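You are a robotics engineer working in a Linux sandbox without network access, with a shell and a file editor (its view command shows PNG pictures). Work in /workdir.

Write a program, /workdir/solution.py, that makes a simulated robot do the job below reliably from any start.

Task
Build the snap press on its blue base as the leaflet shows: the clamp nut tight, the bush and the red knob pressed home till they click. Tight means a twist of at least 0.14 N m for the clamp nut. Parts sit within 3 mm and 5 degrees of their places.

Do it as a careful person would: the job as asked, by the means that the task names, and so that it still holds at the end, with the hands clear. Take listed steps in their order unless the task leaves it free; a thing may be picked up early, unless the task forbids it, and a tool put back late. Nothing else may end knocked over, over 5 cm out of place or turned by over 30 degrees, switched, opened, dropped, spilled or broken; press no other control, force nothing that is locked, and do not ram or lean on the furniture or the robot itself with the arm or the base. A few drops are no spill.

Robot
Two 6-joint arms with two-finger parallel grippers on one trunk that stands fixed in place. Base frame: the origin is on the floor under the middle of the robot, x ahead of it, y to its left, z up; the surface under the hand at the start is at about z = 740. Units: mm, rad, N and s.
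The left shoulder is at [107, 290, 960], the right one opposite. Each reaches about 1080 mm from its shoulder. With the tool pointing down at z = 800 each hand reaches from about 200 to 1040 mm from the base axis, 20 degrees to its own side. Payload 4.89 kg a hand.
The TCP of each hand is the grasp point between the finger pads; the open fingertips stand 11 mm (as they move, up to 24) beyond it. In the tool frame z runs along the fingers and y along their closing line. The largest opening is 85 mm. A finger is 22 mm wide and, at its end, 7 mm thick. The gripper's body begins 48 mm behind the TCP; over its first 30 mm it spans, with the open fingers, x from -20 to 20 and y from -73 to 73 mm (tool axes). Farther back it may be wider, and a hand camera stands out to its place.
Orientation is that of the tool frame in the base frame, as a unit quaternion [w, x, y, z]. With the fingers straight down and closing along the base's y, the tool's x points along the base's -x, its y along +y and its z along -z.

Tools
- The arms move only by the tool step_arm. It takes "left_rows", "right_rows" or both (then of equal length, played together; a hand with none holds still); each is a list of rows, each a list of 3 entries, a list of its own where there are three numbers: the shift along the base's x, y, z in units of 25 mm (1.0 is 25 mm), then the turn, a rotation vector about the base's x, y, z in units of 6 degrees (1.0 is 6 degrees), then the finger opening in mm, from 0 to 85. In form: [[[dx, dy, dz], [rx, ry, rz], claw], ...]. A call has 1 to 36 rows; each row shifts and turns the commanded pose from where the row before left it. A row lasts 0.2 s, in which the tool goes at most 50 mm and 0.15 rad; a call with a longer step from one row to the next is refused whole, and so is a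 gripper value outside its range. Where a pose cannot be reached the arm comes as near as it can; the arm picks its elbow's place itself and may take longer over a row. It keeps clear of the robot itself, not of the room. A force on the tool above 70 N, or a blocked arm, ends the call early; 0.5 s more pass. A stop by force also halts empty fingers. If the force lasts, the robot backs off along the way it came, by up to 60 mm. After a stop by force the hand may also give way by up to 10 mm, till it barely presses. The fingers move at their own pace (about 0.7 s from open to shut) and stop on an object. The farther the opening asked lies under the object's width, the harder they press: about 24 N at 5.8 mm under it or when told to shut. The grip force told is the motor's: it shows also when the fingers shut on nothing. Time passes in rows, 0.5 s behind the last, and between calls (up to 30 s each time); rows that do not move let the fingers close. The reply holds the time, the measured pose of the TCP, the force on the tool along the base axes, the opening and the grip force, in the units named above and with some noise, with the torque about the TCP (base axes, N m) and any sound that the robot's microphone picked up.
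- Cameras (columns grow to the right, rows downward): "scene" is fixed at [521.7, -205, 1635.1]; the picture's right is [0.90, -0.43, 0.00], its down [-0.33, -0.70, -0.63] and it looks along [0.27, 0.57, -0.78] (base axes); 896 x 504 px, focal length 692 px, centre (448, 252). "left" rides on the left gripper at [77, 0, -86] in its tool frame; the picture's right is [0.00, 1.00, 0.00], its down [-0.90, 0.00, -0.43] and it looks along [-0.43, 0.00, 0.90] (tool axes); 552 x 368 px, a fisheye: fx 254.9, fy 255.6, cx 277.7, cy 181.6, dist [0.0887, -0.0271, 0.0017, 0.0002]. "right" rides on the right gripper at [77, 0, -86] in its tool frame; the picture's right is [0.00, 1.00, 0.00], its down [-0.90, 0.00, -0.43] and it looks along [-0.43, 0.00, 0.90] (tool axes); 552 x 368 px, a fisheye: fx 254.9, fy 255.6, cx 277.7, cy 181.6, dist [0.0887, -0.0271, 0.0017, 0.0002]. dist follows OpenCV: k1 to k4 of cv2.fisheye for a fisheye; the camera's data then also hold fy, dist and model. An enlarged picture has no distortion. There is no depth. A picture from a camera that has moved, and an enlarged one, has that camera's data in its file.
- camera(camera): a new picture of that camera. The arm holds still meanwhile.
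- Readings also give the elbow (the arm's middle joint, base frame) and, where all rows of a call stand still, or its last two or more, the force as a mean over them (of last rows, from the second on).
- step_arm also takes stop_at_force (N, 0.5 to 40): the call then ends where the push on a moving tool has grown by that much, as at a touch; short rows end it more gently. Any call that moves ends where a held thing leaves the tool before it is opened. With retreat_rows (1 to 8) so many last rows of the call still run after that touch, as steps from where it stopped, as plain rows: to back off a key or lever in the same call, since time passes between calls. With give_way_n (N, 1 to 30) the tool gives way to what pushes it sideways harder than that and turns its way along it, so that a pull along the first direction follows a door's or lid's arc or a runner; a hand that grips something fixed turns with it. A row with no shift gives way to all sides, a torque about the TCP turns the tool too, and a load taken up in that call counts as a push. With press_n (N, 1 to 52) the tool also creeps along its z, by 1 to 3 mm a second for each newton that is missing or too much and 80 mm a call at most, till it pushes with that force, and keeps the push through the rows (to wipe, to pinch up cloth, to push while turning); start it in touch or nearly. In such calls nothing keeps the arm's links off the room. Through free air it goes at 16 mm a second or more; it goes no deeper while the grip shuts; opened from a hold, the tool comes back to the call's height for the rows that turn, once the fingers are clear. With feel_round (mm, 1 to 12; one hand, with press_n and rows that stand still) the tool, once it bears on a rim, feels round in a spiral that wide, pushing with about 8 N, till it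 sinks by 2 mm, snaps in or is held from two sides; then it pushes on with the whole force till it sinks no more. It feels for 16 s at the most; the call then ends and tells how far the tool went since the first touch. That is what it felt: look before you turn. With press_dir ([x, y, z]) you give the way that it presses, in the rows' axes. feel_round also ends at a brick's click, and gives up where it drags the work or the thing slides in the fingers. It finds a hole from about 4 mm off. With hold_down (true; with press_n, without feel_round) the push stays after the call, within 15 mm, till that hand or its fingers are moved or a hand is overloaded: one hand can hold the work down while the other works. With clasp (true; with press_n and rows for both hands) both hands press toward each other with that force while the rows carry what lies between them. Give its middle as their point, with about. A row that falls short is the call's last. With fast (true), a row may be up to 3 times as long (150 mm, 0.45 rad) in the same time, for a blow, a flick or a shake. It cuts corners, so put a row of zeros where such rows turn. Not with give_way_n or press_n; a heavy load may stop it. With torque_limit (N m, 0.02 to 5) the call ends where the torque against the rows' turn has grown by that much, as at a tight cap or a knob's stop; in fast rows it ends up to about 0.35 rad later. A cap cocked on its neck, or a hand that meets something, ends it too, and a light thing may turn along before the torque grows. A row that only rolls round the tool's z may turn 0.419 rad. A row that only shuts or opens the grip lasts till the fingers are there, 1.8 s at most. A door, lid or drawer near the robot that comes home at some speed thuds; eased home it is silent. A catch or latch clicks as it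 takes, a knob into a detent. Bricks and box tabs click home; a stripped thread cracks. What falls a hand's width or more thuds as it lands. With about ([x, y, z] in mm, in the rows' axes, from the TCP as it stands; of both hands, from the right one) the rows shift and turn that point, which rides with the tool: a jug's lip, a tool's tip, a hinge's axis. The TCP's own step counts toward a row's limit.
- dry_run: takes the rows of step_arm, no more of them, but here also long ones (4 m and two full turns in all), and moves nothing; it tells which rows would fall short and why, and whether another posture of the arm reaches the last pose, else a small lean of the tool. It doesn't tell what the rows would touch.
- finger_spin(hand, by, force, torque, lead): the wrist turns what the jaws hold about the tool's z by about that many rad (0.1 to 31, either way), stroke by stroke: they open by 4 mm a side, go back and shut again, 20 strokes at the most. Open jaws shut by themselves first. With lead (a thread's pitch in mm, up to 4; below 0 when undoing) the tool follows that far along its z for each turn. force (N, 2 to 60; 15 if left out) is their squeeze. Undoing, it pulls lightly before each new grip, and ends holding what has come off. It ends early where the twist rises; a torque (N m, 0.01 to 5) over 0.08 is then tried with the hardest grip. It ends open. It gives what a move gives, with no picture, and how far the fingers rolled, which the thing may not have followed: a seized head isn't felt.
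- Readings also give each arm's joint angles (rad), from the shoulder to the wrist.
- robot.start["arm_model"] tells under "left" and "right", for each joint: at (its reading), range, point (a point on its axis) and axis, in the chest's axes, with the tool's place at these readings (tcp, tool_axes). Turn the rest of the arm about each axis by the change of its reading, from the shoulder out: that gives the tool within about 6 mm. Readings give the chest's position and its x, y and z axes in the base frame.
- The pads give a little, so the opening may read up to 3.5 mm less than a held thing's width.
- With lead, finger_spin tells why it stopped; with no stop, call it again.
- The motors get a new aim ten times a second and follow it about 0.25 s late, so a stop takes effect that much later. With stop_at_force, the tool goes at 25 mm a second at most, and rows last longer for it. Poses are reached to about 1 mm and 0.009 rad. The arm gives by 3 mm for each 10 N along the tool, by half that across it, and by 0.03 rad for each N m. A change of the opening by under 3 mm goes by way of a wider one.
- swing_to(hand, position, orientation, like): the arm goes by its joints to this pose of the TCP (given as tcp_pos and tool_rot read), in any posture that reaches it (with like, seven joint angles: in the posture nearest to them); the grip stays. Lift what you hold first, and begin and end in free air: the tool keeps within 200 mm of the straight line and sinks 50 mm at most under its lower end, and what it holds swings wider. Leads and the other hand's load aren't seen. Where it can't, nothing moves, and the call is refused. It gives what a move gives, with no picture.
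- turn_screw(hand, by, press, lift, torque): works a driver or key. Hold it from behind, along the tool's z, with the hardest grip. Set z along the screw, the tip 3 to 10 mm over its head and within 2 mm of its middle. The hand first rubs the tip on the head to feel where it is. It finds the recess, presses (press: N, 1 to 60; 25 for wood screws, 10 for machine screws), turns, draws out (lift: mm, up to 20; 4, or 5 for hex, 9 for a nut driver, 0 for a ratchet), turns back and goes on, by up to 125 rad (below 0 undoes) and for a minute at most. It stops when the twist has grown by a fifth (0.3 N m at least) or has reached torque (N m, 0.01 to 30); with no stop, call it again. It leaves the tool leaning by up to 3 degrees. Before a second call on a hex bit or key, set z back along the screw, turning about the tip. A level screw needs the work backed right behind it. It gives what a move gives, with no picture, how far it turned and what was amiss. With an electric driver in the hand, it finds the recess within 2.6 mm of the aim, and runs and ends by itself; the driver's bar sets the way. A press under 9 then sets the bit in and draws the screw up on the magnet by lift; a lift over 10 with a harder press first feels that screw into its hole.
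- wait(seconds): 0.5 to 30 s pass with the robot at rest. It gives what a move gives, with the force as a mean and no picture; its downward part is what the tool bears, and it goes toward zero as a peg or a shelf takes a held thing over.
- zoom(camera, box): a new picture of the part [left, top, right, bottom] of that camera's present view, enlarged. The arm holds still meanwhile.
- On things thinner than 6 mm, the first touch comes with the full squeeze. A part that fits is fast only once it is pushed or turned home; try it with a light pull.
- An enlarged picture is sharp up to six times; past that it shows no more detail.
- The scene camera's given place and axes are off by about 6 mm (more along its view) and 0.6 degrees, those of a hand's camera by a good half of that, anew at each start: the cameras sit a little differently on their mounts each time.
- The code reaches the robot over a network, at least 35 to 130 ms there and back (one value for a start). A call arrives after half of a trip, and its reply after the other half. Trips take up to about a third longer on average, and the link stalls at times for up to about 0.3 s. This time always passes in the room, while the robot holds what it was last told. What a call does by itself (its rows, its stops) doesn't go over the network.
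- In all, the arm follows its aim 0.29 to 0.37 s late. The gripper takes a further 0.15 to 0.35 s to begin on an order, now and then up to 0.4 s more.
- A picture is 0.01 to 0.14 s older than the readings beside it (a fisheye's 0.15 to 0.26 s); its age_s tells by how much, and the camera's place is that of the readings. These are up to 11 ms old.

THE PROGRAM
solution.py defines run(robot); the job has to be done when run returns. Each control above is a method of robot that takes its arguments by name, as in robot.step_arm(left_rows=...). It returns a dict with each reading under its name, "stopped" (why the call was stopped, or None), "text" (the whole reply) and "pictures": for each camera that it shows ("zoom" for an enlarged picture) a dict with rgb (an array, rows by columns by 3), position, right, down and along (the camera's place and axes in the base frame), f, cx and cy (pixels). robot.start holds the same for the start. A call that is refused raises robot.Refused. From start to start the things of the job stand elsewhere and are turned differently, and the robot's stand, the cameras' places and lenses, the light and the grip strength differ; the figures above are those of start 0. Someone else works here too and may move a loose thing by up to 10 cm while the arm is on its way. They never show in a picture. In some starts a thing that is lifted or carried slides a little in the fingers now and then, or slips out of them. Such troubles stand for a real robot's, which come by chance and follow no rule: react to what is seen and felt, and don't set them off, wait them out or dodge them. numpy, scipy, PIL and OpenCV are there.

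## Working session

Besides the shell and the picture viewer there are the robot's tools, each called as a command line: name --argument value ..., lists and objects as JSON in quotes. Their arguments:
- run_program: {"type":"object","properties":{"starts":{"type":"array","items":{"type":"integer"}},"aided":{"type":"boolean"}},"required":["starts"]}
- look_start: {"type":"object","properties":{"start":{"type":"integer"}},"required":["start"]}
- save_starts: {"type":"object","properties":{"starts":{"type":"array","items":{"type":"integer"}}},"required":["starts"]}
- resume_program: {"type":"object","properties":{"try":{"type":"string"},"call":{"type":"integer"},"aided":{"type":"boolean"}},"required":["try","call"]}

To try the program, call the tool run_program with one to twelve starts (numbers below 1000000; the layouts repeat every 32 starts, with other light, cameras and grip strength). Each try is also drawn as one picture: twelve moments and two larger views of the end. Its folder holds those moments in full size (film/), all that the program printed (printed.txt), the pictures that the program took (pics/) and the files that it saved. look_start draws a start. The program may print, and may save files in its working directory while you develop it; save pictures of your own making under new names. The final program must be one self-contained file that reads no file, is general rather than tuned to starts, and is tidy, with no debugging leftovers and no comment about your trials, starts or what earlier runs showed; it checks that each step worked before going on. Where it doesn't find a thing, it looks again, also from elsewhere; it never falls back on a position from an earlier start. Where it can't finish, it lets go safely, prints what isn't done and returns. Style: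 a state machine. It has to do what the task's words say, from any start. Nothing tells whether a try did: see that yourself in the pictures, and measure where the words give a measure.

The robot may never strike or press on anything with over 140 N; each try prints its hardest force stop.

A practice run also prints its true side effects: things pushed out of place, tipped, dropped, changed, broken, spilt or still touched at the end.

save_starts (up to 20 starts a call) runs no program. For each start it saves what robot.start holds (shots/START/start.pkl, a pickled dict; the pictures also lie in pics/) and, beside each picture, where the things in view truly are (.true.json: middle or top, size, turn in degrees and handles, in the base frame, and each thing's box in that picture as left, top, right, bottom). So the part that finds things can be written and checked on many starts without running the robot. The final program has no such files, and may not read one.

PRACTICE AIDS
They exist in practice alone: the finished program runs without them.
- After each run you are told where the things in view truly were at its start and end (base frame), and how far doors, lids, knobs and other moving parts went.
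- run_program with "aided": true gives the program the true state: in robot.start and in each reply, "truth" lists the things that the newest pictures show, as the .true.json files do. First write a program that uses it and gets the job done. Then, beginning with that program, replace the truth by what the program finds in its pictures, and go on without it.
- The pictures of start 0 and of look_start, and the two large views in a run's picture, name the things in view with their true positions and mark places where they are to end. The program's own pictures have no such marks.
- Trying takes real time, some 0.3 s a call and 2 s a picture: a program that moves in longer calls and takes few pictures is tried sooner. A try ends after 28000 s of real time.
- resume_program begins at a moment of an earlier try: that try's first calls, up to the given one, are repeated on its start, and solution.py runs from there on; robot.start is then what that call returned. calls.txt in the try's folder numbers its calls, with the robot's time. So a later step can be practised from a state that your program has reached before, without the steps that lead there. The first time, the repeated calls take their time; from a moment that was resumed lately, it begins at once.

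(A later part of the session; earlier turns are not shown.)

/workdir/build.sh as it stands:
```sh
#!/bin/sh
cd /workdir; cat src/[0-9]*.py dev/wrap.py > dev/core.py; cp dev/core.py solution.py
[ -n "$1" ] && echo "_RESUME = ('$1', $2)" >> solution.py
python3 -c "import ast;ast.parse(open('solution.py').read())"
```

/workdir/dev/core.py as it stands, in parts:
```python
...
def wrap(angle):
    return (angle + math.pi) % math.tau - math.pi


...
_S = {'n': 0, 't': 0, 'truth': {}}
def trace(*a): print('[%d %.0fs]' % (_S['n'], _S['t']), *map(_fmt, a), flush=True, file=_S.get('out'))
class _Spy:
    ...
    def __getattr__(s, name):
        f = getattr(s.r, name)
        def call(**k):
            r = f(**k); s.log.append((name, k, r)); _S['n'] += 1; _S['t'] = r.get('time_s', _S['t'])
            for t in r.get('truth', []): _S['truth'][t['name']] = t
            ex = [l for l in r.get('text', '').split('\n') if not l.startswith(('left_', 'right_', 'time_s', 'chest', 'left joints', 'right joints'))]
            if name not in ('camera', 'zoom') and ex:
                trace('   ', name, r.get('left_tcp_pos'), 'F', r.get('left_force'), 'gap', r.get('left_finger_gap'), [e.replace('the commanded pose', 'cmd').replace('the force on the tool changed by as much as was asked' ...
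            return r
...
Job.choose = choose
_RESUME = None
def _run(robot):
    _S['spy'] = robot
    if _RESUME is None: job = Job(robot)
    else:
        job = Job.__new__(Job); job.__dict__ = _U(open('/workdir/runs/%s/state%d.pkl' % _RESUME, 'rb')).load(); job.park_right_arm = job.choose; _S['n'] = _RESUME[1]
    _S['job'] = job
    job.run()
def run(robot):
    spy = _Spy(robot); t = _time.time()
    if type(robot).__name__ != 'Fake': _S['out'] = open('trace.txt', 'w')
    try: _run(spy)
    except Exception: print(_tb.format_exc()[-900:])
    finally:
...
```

```bash
cd /workdir && python3 - <<'E'
s=open('dev/wrap.py').read()
s=s.replace("""        def call(**k):
            r = f(**k)""","""        def call(**k):
            if _CHAOS and name == 'step_arm' and 'left_rows' in k and len(k) == 1: _chaos(k['left_rows'])
            r = f(**k)""")
s=s.replace("_RESUME = None\n","""_RESUME = None
_CHAOS = None
def _chaos(rows):
    import inspect
    job = _S.get('job'); arm = job and job.arm
    if not (arm and arm.held and len(rows) >= 6) or 'travel' not in [f.function for f in inspect.stack()[:6]]: return
    rng = _S.setdefault('rng', np.random.default_rng(int(abs(sum(job.robot.start['left_tcp_pos'])) * 10) + _CHAOS.get('seed', 0)))
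    done = _S.setdefault('dropped', [])
    if arm.held.name in done or not job.move.to_seat or rng.random() > _CHAOS.get(arm.held.name.split()[-1], _CHAOS['all']): return
    done.append(arm.held.name); k = int(rng.integers(int(len(rows) * 0.4), len(rows) - 1))
    for row in rows[k:]: row[2] = arm.gap + 8
    trace('CHAOS', arm.held, k, len(rows)); print('chaos', arm.held.name)
""")
open('dev/wrap.py','w').write(s)
open('build.sh','w').write('''#!/bin/sh
cd /workdir; cat src/[0-9]*.py dev/wrap.py > dev/core.py; cp dev/core.py solution.py
[ -n "$1" ] && echo "_RESUME = ('$1', $2)" >> solution.py
[ -n "$CHAOS" ] && echo "_CHAOS = $CHAOS" >> solution.py
python3 -c "import ast;ast.parse(open('solution.py').read())"
''')
E
ls runs/028_start21/*.pkl; sed -n '96,101p' runs/028_start21/calls.txt | cut -c1-120; ./build.sh 028_start21 98
```

```text
runs/028_start21/log.pkl
runs/028_start21/state48.pkl
runs/028_start21/state77.pkl
runs/028_start21/state98.pkl
96 193.1 s zoom
97 197.8 s step_arm
98 197.9 s zoom
99 202.8 s step_arm
100 203.0 s camera
101 203.3 s zoom
```

resume_program --try "028_start21" --call 98 --aided true

```text
start 21: the program ran to its end; ended at 1178 s after 426 calls; force stops 0; side effects: none; picture: runs/029_start21/film.png
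truly, at the start (base frame, mm): lower die middle [751.0, 472.0, 748.0], turned -19.0 degrees; column spacer middle [465.0, 419.0, 763.0], turned -79.0 degrees; press head middle [726.0, 337.0, 753.0], turned 88.0 degrees; return spring middle [596.0, 128.0, 755.0], turned 150.0 degrees; press ram middle [611.0, 511.0, 795.0], turned -123.0 degrees; clamp nut middle [438.0, 183.0, 748.0], turned 103.0 degrees; guide bush middle [615.0, 439.0, 754.0], turned 105.0 degrees; palm knob middle [521.0, 281.0, 755.0], turned -31.0 degrees; form slice middle [518.0, -53.0, 750.0], turned -97.0 degrees; form neck middle [572.0, 32.0, 759.0], turned -90.0 degrees; form slice middle [622.0, -53.0, 750.0], turned -90.0 degrees; form slice middle [517.0, -173.0, 750.0], turned -91.0 degrees; neck disc middle [682.0, 32.0, 744.0], turned -90.0 degrees; ram block middle [632.0, 498.0, 757.0], turned -33.0 degrees; form slice middle [628.0, -173.0, 750.0], turned -84.0 degrees; form slice middle [736.0, -53.0, 750.0], turned -83.0 degrees
truly, at the end (base frame, mm): lower die middle [627.0, 347.0, 764.0], turned -79.0 degrees; column spacer middle [627.0, 262.0, 779.0], turned -146.0 degrees; press head middle [627.0, 305.0, 814.0], turned -90.0 degrees; return spring middle [628.0, 348.0, 851.0], turned -146.0 degrees; press ram middle [627.0, 347.0, 839.0], turned -171.0 degrees; clamp nut middle [627.0, 262.0, 836.0], turned 113.0 degrees; guide bush middle [627.0, 347.0, 821.0], turned 44.0 degrees; palm knob middle [627.0, 348.0, 891.0], turned 13.0 degrees; column collar middle [507.0, -268.0, 745.0], turned -90.0 degrees; form slice middle [517.0, -173.0, 750.0], turned -91.0 degrees; form neck middle [572.0, 32.0, 759.0], turned -90.0 degrees; ram block middle [632.0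, 498.0, 757.0], turned -33.0 degrees; form foot middle [627.0, -313.0, 762.0], turned -90.0 degrees
setback: the guide bush left the fingers
the press is built
real 1033 cpu 143
```

```bash
cd /workdir && ls -la . src dev && cat build.sh && wc -l src/*.py && ls runs | tail -5
```

```text
.:
total 136
drwxr-xr-x  8 agent agent  4096 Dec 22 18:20 .
drwxr-xr-x 22 root  root   4096 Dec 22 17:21 ..
-rwxr-xr-x  1 agent agent   272 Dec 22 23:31 build.sh
drwxr-xr-x  2 agent agent  4096 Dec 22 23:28 dev
drwxr-xr-x  2 agent agent  4096 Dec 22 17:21 pics
drwxr-xr-x 57 agent agent  4096 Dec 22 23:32 runs
drwxr-xr-x 18 agent agent  4096 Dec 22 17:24 shots
-rw-r--r--  1 agent agent 92905 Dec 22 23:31 solution.py
drwxr-xr-x  2 agent agent  4096 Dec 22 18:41 src
drwxr-xr-x  3 agent agent  4096 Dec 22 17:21 start0
-rw-r--r--  1 agent agent   626 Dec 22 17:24 tl.py
-rw-r--r--  1 agent agent   739 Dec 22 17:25 tr.py

dev:
total 264
drwxr-xr-x 2 agent agent  4096 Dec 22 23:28 .
drwxr-xr-x 8 agent agent  4096 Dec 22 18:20 ..
-rw-r--r-- 1 agent agent  3377 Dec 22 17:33 ba.py
-rw-r--r-- 1 agent agent  2883 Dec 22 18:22 ba2.py
-rw-r--r-- 1 agent agent  5163 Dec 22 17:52 base.py
-rw-r--r-- 1 agent agent 92875 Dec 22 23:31 core.py
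-rw-r--r-- 1 agent agent  1191 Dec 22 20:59 e1.py
-rw-r--r-- 1 agent agent 10229 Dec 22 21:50 e2.py
-rw-r--r-- 1 agent agent  1890 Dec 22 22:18 e3.py
-rw-r--r-- 1 agent agent  2999 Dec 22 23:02 e4.py
-rw-r--r-- 1 agent agent  7916 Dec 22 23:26 e5.py
-rw-r--r-- 1 agent agent   804 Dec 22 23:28 e6.py
-rw-r--r-- 1 agent agent   275 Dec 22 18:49 ed.py
-rw-r--r-- 1 agent agent  4721 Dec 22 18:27 fitdims.py
-rw-r--r-- 1 agent agent   888 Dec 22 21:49 idstat.py
-rw-r--r-- 1 agent agent   957 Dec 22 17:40 o1.py
-rw-r--r-- 1 agent agent  1109 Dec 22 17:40 o2.py
-rw-r--r-- 1 agent agent   852 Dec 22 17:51 o3.py
-rw-r--r-- 1 agent agent   979 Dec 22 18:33 replay.py
-rw-r--r-- 1 agent agent   992 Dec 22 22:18 slips.py
-rw-r--r-- 1 agent agent   401 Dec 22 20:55 st.py
-rwxr-xr-x 1 agent agent   318 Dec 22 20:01 sum.sh
-rw-r--r-- 1 agent agent   625 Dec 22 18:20 t1.py
-rw-r--r-- 1 agent agent  1072 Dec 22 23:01 t10.py
-rw-r--r-- 1 agent agent   731 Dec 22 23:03 t11.py
-rw-r--r-- 1 agent agent   358 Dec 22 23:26 t12.py
-rw-r--r-- 1 agent agent   895 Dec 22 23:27 t13.py
-rw-r--r-- 1 agent agent   308 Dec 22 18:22 t2.py
-rw-r--r-- 1 agent agent   595 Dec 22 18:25 t3.py
-rw-r--r-- 1 agent agent   858 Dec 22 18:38 t4.py
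-rw-r--r-- 1 agent agent  1312 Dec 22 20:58 t5.py
-rw-r--r-- 1 agent agent  1399 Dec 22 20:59 t6.py
-rw-r--r-- 1 agent agent  2346 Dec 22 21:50 t7.py
-rw-r--r-- 1 agent agent   877 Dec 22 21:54 t8.py
-rw-r--r-- 1 agent agent   386 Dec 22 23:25 t9.py
-rw-r--r-- 1 agent agent   513 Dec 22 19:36 tt.py
-rw-r--r-- 1 agent agent  1045 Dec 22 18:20 vt.py
-rw-r--r-- 1 agent agent  4181 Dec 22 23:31 wrap.py

src:
total 104
drwxr-xr-x 2 agent agent  4096 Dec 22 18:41 .
drwxr-xr-x 8 agent agent  4096 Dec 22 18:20 ..
-rw-r--r-- 1 agent agent  2554 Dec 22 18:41 00_head.py
-rw-r--r-- 1 agent agent  7098 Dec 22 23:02 10_shapes.py
-rw-r--r-- 1 agent agent 11302 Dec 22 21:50 20_vision.py
-rw-r--r-- 1 agent agent  7485 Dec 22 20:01 30_room.py
-rw-r--r-- 1 agent agent  7897 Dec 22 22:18 40_arm.py
-rw-r--r-- 1 agent agent 25652 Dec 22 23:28 50_eye.py
-rw-r--r-- 1 agent agent  6445 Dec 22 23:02 60_plan.py
-rw-r--r-- 1 agent agent 20261 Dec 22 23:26 90_job.py
#!/bin/sh
cd /workdir; cat src/[0-9]*.py dev/wrap.py > dev/core.py; cp dev/core.py solution.py
[ -n "$1" ] && echo "_RESUME = ('$1', $2)" >> solution.py
[ -n "$CHAOS" ] && echo "_CHAOS = $CHAOS" >> solution.py
python3 -c "import ast;ast.parse(open('solution.py').read())"
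   95 src/00_head.py
  129 src/10_shapes.py
  234 src/20_vision.py
  135 src/30_room.py
  172 src/40_arm.py
  457 src/50_eye.py
  124 src/60_plan.py
  442 src/90_job.py
 1788 total
028_start18
028_start19
028_start20
028_start21
029_start21
```

```bash
cd /workdir && cat src/00_head.py src/10_shapes.py src/20_vision.py
```

```text
"""Builds the snap press with the left hand, as the leaflet shows.

The hand camera is calibrated on the blue base, parts are found by fitting their outlines to
enlarged pictures, grasps and paths are checked against a model of the room, and a state
machine takes the leaflet's steps in order and checks each one. Units: mm, rad, N.
"""
import math
from dataclasses import dataclass, field

import cv2
import numpy as np
from scipy.ndimage import binary_fill_holes, map_coordinates
from scipy.optimize import least_squares
from scipy.spatial import cKDTree
from scipy.spatial.transform import Rotation
from scipy.stats import theilslopes

# --------------------------------------------------------------------------- geometry

X, Y, Z = np.eye(3)
DEG = math.pi / 180
DOWN = np.diag([-1.0, 1.0, -1.0])


def rotation(vector):
    return Rotation.from_rotvec(vector).as_matrix()


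def rotvec(matrix):
    return Rotation.from_matrix(matrix).as_rotvec()


def frame(place=(0, 0, 0), axes=np.eye(3)):
    """Homogeneous transforms; places and axes may be stacks."""
    place, axes = np.asarray(place, float), np.asarray(axes, float)
    out = np.zeros(np.broadcast_shapes(place.shape[:-1], axes.shape[:-2]) + (4, 4))
    out[..., :3, :3], out[..., :3, 3], out[..., 3, 3] = axes, place, 1
    return out


def spin(angle):
    return frame(axes=rotation(np.multiply.outer(angle, Z)))


def moved(pose, shift):
    return frame(pose[..., :3, 3] + shift, pose[..., :3, :3])


def inverse(pose):
    return np.linalg.inv(pose)


def apply(pose, points):
    return points @ np.swapaxes(pose[..., :3, :3], -1, -2) + pose[..., None, :3, 3]


def point(pose, local):
    return pose[..., :3, :3] @ np.asarray(local, float) + pose[..., :3, 3]


def length(vectors):
    return np.linalg.norm(vectors, axis=-1)


def unit(vectors):
    return vectors / np.maximum(length(vectors), 1e-9)[..., None]


def wrap(angle):
    return (angle + math.pi) % math.tau - math.pi


def angle_between(a, b):
    return np.arccos(np.clip(np.sum(a * b, -1), -1, 1))


def heading(vector):
    return math.atan2(vector[1], vector[0])


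def circle(count):
    return np.arange(count) * math.tau / count


def tool_axes(yaw, lean=(0, 0)):
    """A downward tool, turned by yaw, its tip then leant toward the given horizontal vector."""
    return rotation([lean[1], -lean[0], 0]) @ rotation(yaw * Z) @ DOWN


def yaw_and_lean(axes):
    along = axes[:, 2]
    lean = unit(along[:2]) * angle_between(along, -Z)
    return heading(rotation([-lean[1], lean[0], 0]) @ -axes[:, 0]), lean


# --------------------------------------------------------------------------- the kit


def loop(half, corner, height, at=(0, 0)):
    """A level rounded rectangle; a circle where its corner radius equals its half sizes."""
    angles = (np.arange(4)[:, None] + np.linspace(0, 1, 10)) * math.pi / 2
    sides = np.array([[1, 1], [-1, 1], [-1, -1], [1, -1]])[:, None]
    plan = sides * (np.array(half) - corner) + corner * np.stack([np.cos(angles), np.sin(angles)], -1)
    return np.column_stack([plan.reshape(-1, 2) + at, np.full(angles.size, height)])


def ring(radius, height, at=(0, 0)):
    return loop((radius, radius), radius, height, at)


@dataclass
class Piece:
    """A convex piece: a rounded rectangle drawn up through (inset, height) pairs.

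    Its top and bottom marks are the edges and prints on those faces.
    """
    half: tuple
    corner: float
    profile: list
    top: list = field(default_factory=list)
    bottom: list = field(default_factory=list)
    at: tuple = (0, 0)

    def __post_init__(self):
        self.points = np.vstack([loop(np.array(self.half) - inset, max(self.corner - inset, 0), h, self.at)
                                 for inset, h in self.profile])
        low, high = self.profile[0][1], self.profile[-1][1]
        self.middle = np.array([*self.at, (low + high) / 2])
        self.core = np.array([self.half[0] - self.corner, self.half[1] - self.corner, (high - low) / 2])

    def distance(self, points):
        """Signed distance of points, in the part's frame, from the piece's upright hull."""
        x, y, z = np.moveaxis(np.abs(points - self.middle) - self.core, -1, 0)
        flat = np.hypot(np.maximum(x, 0), np.maximum(y, 0)) + np.minimum(np.maximum(x, y), 0) - self.corner
        return np.hypot(np.maximum(flat, 0), np.maximum(z, 0)) + np.minimum(np.maximum(flat, z), 0)


def turned(profile, **more):
    """A round piece from (radius, height) pairs."""
    radius = max(r for r, _ in profile)
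    return Piece((radius, radius), radius, [(radius - r, h) for r, h in profile], **more)


@dataclass(eq=False)
class Shape:
    """A part in its own frame: the origin under its middle, z up as it is built in."""
    name: str
    colour: str
    pieces: list
    rests: tuple = (0,)       # tilts of its axis, in degrees, in which it lies still
    tips: tuple = ()          # tilts in which it may be let go, to tip over into the next rest
    width: float = 0          # across the jaws
    band: tuple = (0, 0)      # heights between which the jaws take it
    is_round: bool = True
    reversible: bool = False  # the same either way up

    def __post_init__(self):
        self.points = np.vstack([piece.points for piece in self.pieces])
        self.height = self.points[:, 2].max()
        self.middle = np.array([0, 0, self.height / 2])
        self.reach = length(self.points - self.middle).max()

    def distance(self, points):
        return np.min([piece.distance(points) for piece in self.pieces], axis=0)

    def resting(self, xy, floor, yaw, tilt):
        """Its pose when it lies on a floor with its middle over xy."""
        axes = rotation(yaw * Z) @ rotation(tilt * DEG * Y)
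        middle = axes @ self.middle
        return frame([xy[0] - middle[0], xy[1] - middle[1], floor - (self.points @ axes[2]).min()], axes)


PLATE_TOP, COLUMN_TOP, STUD_TOP, PIN_TOP = 16.0, 85.5, 101.5, 23.2
COLUMN_AT, PIN_AT = (-45.0, 0.0), (40.0, 0.0)
SQUARE_AT, BORE_AT = (-42.5, 0.0), (42.5, 0.0)
FLANGE_FOOT, COLLAR_FOOT, COLLAR_TOP = 20.8, 77.5, 87.5
RAM_AT = (-25.0, 0.0, 4.0)

SCREWS = [ring(4.1, PLATE_TOP + 0.2, (x, y)) for x in (-68.1, 68.1) for y in (-30.05, 30.05)]
BASE = Shape("base", "blue", is_round=False, pieces=[
    Piece((80, 41.7), 4.5, [(4, 0), (1.2, 1.2), (0, 4), (0, 12), (1.2, 14.8), (4, PLATE_TOP)], top=SCREWS),
    turned([(4, PLATE_TOP), (4, PIN_TOP - 1), (3, PIN_TOP)], at=PIN_AT, top=[ring(3, PIN_TOP, PIN_AT)]),
    Piece((9, 9), 0, [(0, PLATE_TOP), (0, COLUMN_TOP - 1.6), (1.6, COLUMN_TOP)], at=COLUMN_AT,
          top=[loop((9, 9), 0, COLUMN_TOP - 1.6, COLUMN_AT)]),
    turned([(3.9, COLUMN_TOP), (3.9, STUD_TOP - 1), (2.9, STUD_TOP)], at=COLUMN_AT,
           top=[ring(2.9, STUD_TOP, COLUMN_AT)])])
FITTINGS = Shape("base's fittings", "steel", pieces=BASE.pieces[1:] + [
    turned([(4.1, PLATE_TOP), (4.1, PLATE_TOP + 0.2)], at=screw.mean(0)[:2]) for screw in SCREWS])
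DIE = Shape("lower die", "steel", rests=(0, 90, 180), width=20, band=(2, 14.4), pieces=[
    turned([(10, 0), (10, 14.4), (8.5, 16)], top=[ring(10, 14.4), ring(6.1, 16)],
           bottom=[ring(9.8, 0), ring(6.1, 0)])])
SPACER = Shape("column spacer", "black", rests=(0, 90), width=35, band=(22, 45), reversible=True, pieces=[
    turned([(16.5, 0), (17.5, 1), (17.5, 45), (16.5, 46)], top=[ring(17.5, 45), ring(13.2, 44.9)],
           bottom=[ring(17.5, 1), ring(13.2, 1.1)])])
HEAD_EDGES = [((61.3, 19), 19, (0, 0)), ((9.3, 9.3), 0, SQUARE_AT), ((9.1, 9.1), 9.1, BORE_AT)]
HEAD = Shape("press head", "blue", rests=(0, 180), tips=(58,), width=38, band=(4, 26), is_round=False, pieces=[
    Piece((61.3, 19), 19, [(0, 0), (0, 26)],
          top=[loop(half, corner, 26, at) for half, corner, at in HEAD_EDGES + [((20, 9.1), 0, (0, 0))]],
          bottom=[loop(half, corner, 0, at) for half, corner, at in HEAD_EDGES])])
NUT = Shape("clamp nut", "steel", rests=(0, 90, 180), width=34, band=(5.5, 15.5), pieces=[
    turned([(10, 0), (10, 5.5)], bottom=[ring(10, 0), ring(4.6, 0)]),
    turned([(16.5, 5.5), (16.5, 15.3), (15.8, 16)], top=[ring(15.8, 16), ring(4.6, 16)],
           bottom=[ring(16.2, 5.5)])])
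BUSH = Shape("guide bush", "gold", rests=(0, 74, 180), tips=(86,), width=28, band=(FLANGE_FOOT, 28.5), pieces=[
    turned([(7.5, 0), (8.8, 1.4), (8.8, FLANGE_FOOT)], bottom=[ring(7.5, 0), ring(6.3, 0.4)]),
    turned([(14, FLANGE_FOOT), (14, 28.4), (13.4, 29)], top=[ring(13.7, 28.7), ring(6.8, 29)],
           bottom=[ring(14, FLANGE_FOOT)])])
SPRING = Shape("return spring", "gold", rests=(0, 90), width=22, band=(12, 30), reversible=True, pieces=[
    turned([(9.4, 0), (10.4, 1), (10.4, 29), (9.4, 30)], top=[ring(8.5, 29.2), ring(10.4, 29.2)],
           bottom=[ring(8.5, 0.8), ring(10.4, 0.8)])])
RAM = Shape("press ram", "steel", rests=(85.5,), width=24, band=(COLLAR_FOOT, COLLAR_TOP), pieces=[
    turned([(4.9, 0), (5.9, 1), (5.9, COLLAR_FOOT)]),
    turned([(12, COLLAR_FOOT), (12, COLLAR_TOP - 0.7), (11.3, COLLAR_TOP)],
           top=[ring(11.8, COLLAR_TOP - 0.4)], bottom=[ring(12, COLLAR_FOOT)]),
    turned([(3.9, COLLAR_TOP), (3.9, 101), (3, 102)], top=[ring(3, 102)])])
DOME = [(22 * math.cos(a) ** 0.9, 19.5 + 9.5 * math.sin(a)) for a in np.linspace(0, 1.5, 10)]
KNOB = Shape("palm knob", "red", rests=(0, 47, 90, 180), width=44, band=(12, 20), pieces=[
    turned([(11, 0), (11, 11.5)], bottom=[ring(11, 0), ring(4.5, 0)]),
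    turned([(21, 11.5), (22, 12.5), *DOME])])
BLOCK = Shape("ram block", "wood", is_round=False, pieces=[
    Piece((50, 30), 1, [(0, 0), (0, 3.6)]),
    Piece((50, 22), 0, [(0, 3.6), (0, 33.8)], top=[loop((50, 22), 0, 33.8), ring(9.6, 33.8, (25, 0))])])


# --------------------------------------------------------------------------- pictures

SIGHT_STEPS = np.array([0.8, 2, 4, 7, 11, 16, 22, 29, 37, 46, 56, 67, 79, 92, 106, 121, 137])
CHROMA_GAIN = 2.0
EDGE_FLOOR = 0.12  # per mm: the slope of tone that counts as half an edge


class View:
    """One picture with its camera, a pinhole or a fisheye."""

    def __init__(self, picture):
        self.rgb = picture["rgb"]
        self.pose = frame(picture["position"], np.column_stack([picture[k] for k in ("right", "down", "along")]))
        self.carrier = self.pose  # the frame on which the camera is mounted
        self.focal = np.array([picture["f"], picture.get("fy", picture["f"])], float)
        self.centre = np.array([picture["cx"], picture["cy"]], float)
        self.dist = picture.get("dist")
        self.size = np.array(self.rgb.shape[1::-1])
        self.blocked = np.zeros(self.rgb.shape[:2], bool)
        logs = np.log(cv2.GaussianBlur(self.rgb.astype(np.float32), (0, 0), 0.7) + 14)
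        self.tone = np.dstack([logs[..., 1], logs[..., 0] - logs[..., 1], logs[..., 2] - logs[..., 1]])
        self.slopes = {}
        self.things = {}  # shape: pose of what may stand in the way

    @property
    def eye(self):
        return self.pose[:3, 3]

    def bend(self, angle):
        return angle * np.polyval([*self.dist[::-1], 1], angle ** 2)

    def project(self, points):
        local = (points - self.eye) @ self.pose[:3, :3]
        if self.dist is None:
            return self.centre + self.focal * local[..., :2] / np.maximum(local[..., 2:], 1)
        angle = np.arctan2(length(local[..., :2]), local[..., 2])
        return self.centre + self.focal * unit(local[..., :2]) * self.bend(angle)[..., None]

    def rays(self, pixels):
        flat = (np.asarray(pixels, float) - self.centre) / self.focal
        if self.dist is not None:
            angles = np.linspace(0, 1.5, 200)
            flat = unit(flat) * np.tan(np.interp(length(flat), self.bend(angles), angles))[..., None]
        return unit(np.concatenate([flat, np.ones_like(flat[..., :1])], -1)) @ self.pose[:3, :3].T

    def ground(self, pixels, height):
        rays = self.rays(pixels)
        return self.eye + rays * ((height - self.eye[2]) / np.minimum(rays[..., 2], -1e-3))[..., None]

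    def scale(self, place):
        """Pixels for each mm at a place."""
        if self.dist is None:
            return self.focal[0] / max((place - self.eye) @ self.pose[:3, 2], 1)
        return self.focal[0] / length(place - self.eye)

    def shows(self, pixels):
        inside = np.all((pixels > 2) & (pixels < self.size - 3), -1)
        return inside & ~self.pick(self.blocked, pixels)

    @property
    def grid(self):
        return np.stack(np.meshgrid(*map(np.arange, self.size)), -1)

    def block(self, centres, radii):
        """Marks what lies behind the given balls, or outside the lens's circle, as not shown."""
        rays = self.rays(self.grid[1::3, 1::3]).astype(np.float32)
        sight = centres - self.eye
        hidden = rays @ unit(sight).T > np.cos(np.arcsin(np.minimum(radii / length(sight), 1)))
        hidden = hidden.any(-1) | (rays @ self.pose[:3, 2] < math.cos(60 * DEG))
        self.blocked = cv2.resize(hidden.astype(np.uint8), tuple(self.size), interpolation=cv2.INTER_NEAREST) > 0

    def pick(self, image, pixels):
        at = np.clip(np.rint(pixels), 0, self.size - 1).astype(int)
        return image[at[..., 1], at[..., 0]]

    def edges(self, blur):
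        """The tone's slopes as doubled-angle vectors, so that an edge's sign does not matter."""
        blur = round(max(blur, 0.6), 1)
        if blur not in self.slopes:
            smooth = cv2.GaussianBlur(self.tone * np.float32([1, CHROMA_GAIN, CHROMA_GAIN]), (0, 0), blur)
            dy, dx = np.gradient(smooth, axis=(0, 1))
            self.slopes[blur] = ((dx + 1j * dy) ** 2).sum(-1).astype(np.complex64)
        return self.slopes[blur]

    def silhouette(self, shape, pose, grow=0.0):
        mask = np.zeros(self.blocked.shape, np.uint8)
        rim = int(2 * grow * self.scale(pose[:3, 3]))
        for piece in shape.pieces:
            hull = cv2.convexHull(np.clip(self.project(apply(pose, piece.points)), -4e3, 4e3).round().astype(np.int32))
            cv2.fillConvexPoly(mask, hull, 1)
            if rim:
                cv2.polylines(mask, [hull], True, 1, rim)
        return mask > 0


def resample(points, spacing):
    """Even steps along a closed line, with the line's direction at each."""
    closed = np.vstack([points, points[:1]])
    run = np.concatenate([[0], np.cumsum(length(np.diff(closed, axis=0)))])
    count = int(np.clip(run[-1] / spacing, 28, 110))
    steps = (np.arange(count) + 0.5) * run[-1] / count
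    along = [np.column_stack([np.interp((steps + lead) % run[-1], run, column) for column in closed.T])
             for lead in (0, -0.4, 0.4)]
    return along[0], unit(along[2] - along[1])


@dataclass
class Outline:
    """Points on the edges of a part that a view should show, and their normals in the picture."""
    points: np.ndarray
    pixels: np.ndarray
    normals: np.ndarray
    marked: np.ndarray
    seen: float

    @property
    def doubled(self):
        return (self.normals[:, 0] - 1j * self.normals[:, 1]) ** 2


def outline(shape, pose, view, spacing=1.2):
    eye = point(inverse(pose), view.eye)
    found = []
    for piece in shape.pieces:
        lines = [(mark, True) for mark in piece.top if eye[2] > mark[0, 2] + 0.12 * length(eye)]
        lines += [(mark, True) for mark in piece.bottom if eye[2] < mark[0, 2] - 0.12 * length(eye)]
        pixels = view.project(apply(pose, piece.points)).astype(np.float32)
        lines.append((piece.points[cv2.convexHull(pixels, returnPoints=False).ravel()], False))
        for line, marked in lines:
            points, along = resample(line, spacing)
            sight = points[:, None] + unit(eye - points)[:, None] * SIGHT_STEPS[:, None]
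            free = np.ones(len(points), bool)
            for other in shape.pieces:
                if other is not piece:
                    free &= other.distance(sight).min(1) > 0
            found.append((points[free], along[free], np.full(free.sum(), marked)))
    points, along, marked = (np.concatenate(column) for column in zip(*found))
    pixels = view.project(apply(pose, points))
    normals = unit(view.project(apply(pose, points + 0.1 * along)) - pixels)[:, ::-1] * [1, -1]
    shown = view.shows(pixels)
    sight = apply(pose, points[:, None] + unit(eye - points)[:, None] * SIGHT_STEPS[:, None])
    for other, place in view.things.items():
        if other is not shape and length(sight - point(place, other.middle)).min() < other.reach:
            shown &= other.distance(apply(inverse(place), sight)).min(1) > -0.5
    return Outline(points[shown], pixels[shown], normals[shown], marked[shown], shown.mean())


def firmness(slopes, scale):
    """Slopes squashed to unit length at most, so that faint and strong edges count alike."""
    return slopes / (np.abs(slopes) + (EDGE_FLOOR / scale) ** 2)


def match(view, line, scale, window):
    """For each outline point: how far along its normal the picture's edge lies, and how clear it is."""
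    slopes = view.edges(0.14 * scale)
    offsets = np.linspace(-1, 1, 21) * max(window * scale, 2.0)
    at = line.pixels[:, None] + line.normals[:, None] * offsets[:, None]
    sampled = map_coordinates(slopes, [at[..., 1], at[..., 0]], order=1, mode="nearest")
    strength = np.sqrt(np.maximum((sampled * line.doubled[:, None]).real, 0))
    inner = strength[:, 1:-1]
    peaks = inner * ((inner >= strength[:, :-2]) & (inner > strength[:, 2:]))
    best = np.argmax(np.sqrt(peaks) * np.exp(-(offsets[1:-1] / offsets[-1]) ** 2), 1)
    rows = np.arange(len(best))
    before, here, after = (strength[rows, best + k] for k in range(3))
    fine = np.clip(0.5 * (before - after) / np.minimum(before - 2 * here + after, -1e-9), -0.5, 0.5)
    clear = (firmness(sampled[rows, best + 1], scale) * line.doubled).real * (peaks[rows, best] > 0)
    return offsets[best + 1] + fine * (offsets[1] - offsets[0]), np.maximum(clear, 0)


def nudged(pose, pivot, twist):
    """The pose shifted by twist[:3] and turned by twist[3:] about a point."""
    return frame(pivot + twist[:3], rotation(twist[3:])) @ moved(pose, -pivot)


def freedoms(shifts=(), turns=()):
    """Twists that a fit may use, each as long as the error to be expected along it."""
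    return np.array([[*s, 0, 0, 0] for s in shifts] + [[0, 0, 0, *t] for t in turns], float)


def refine(shape, pose, views, twists, pivot=None, windows=(1.6, 1.3, 1.0, 0.8, 0.6, 0.5)):
    """Draws a pose onto the edges in the views, along the given twists."""
    pivot = shape.middle if pivot is None else pivot
    total = np.zeros(len(twists))
    for window in windows:
        centre = point(pose, pivot)
        rows, misses, weights = [], [], []
        for view in views:
            line, scale = outline(shape, pose, view), view.scale(centre)
            offset, clear = match(view, line, scale, window)
            points = apply(pose, line.points)
            flows = [view.project(points + 0.01 * (t[:3] + np.cross(t[3:], points - centre))) - line.pixels
                     for t in twists]
            rows.append(np.column_stack([np.sum(flow * line.normals, 1) for flow in flows]) * 100 / scale)
            misses.append(offset / scale)
            weights.append(clear)
        rows, misses, weights = np.vstack(rows), np.concatenate(misses), np.concatenate(weights)
        step = np.zeros(len(twists))
        for _ in range(4):
            robust = weights / (1 + ((misses - rows @ step) / (0.35 * window)) ** 2)
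            step = np.linalg.solve(rows.T * robust @ rows + np.eye(len(twists)), rows.T @ (robust * misses) - total)
        total += step
        pose = nudged(pose, centre, step @ twists)
    return pose


def slide(shape, pose, view, spread, ways=(X, Y)):
    """The best fit of the outline when only shifted along the given ways, by up to spread; with its score."""
    line, scale = outline(shape, pose, view, spacing=2.5), view.scale(point(pose, shape.middle))
    if len(line.points) < 12:
        return -1.0, pose
    slopes = firmness(view.edges(0.5 * scale), 1.5 * scale)
    steps = np.arange(-spread, spread + 0.1, 0.7)
    shifts = np.stack(np.meshgrid(*[steps] * len(ways)), -1).reshape(-1, len(ways)) @ np.array(ways)
    shifts = shifts[length(shifts) <= spread + 0.4]
    pixels = view.project(apply(pose, line.points) + shifts[:, None])
    scores = (view.pick(slopes, pixels) * line.doubled).real.mean(1)
    return scores.max(), moved(pose, shifts[scores.argmax()])


def best(fits, count=1):
    """The highest rated of some (rating, ...) tuples."""
    return sorted(fits, key=lambda fit: -fit[0])[:count]


def support(shape, pose, view):
    """The share of the outline that lies on clear edges."""
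    line, scale = outline(shape, pose, view), view.scale(point(pose, shape.middle))
    if len(line.points) < 20:
        return 0.0
    offset, clear = match(view, line, scale, 0.9)
    weights = np.where(line.marked, 1.0, 0.4 if shape.colour == "steel" else 1.0)
    return float(np.average(clear * np.exp(-(offset / (0.55 * scale + 0.3)) ** 2), weights=weights))
```

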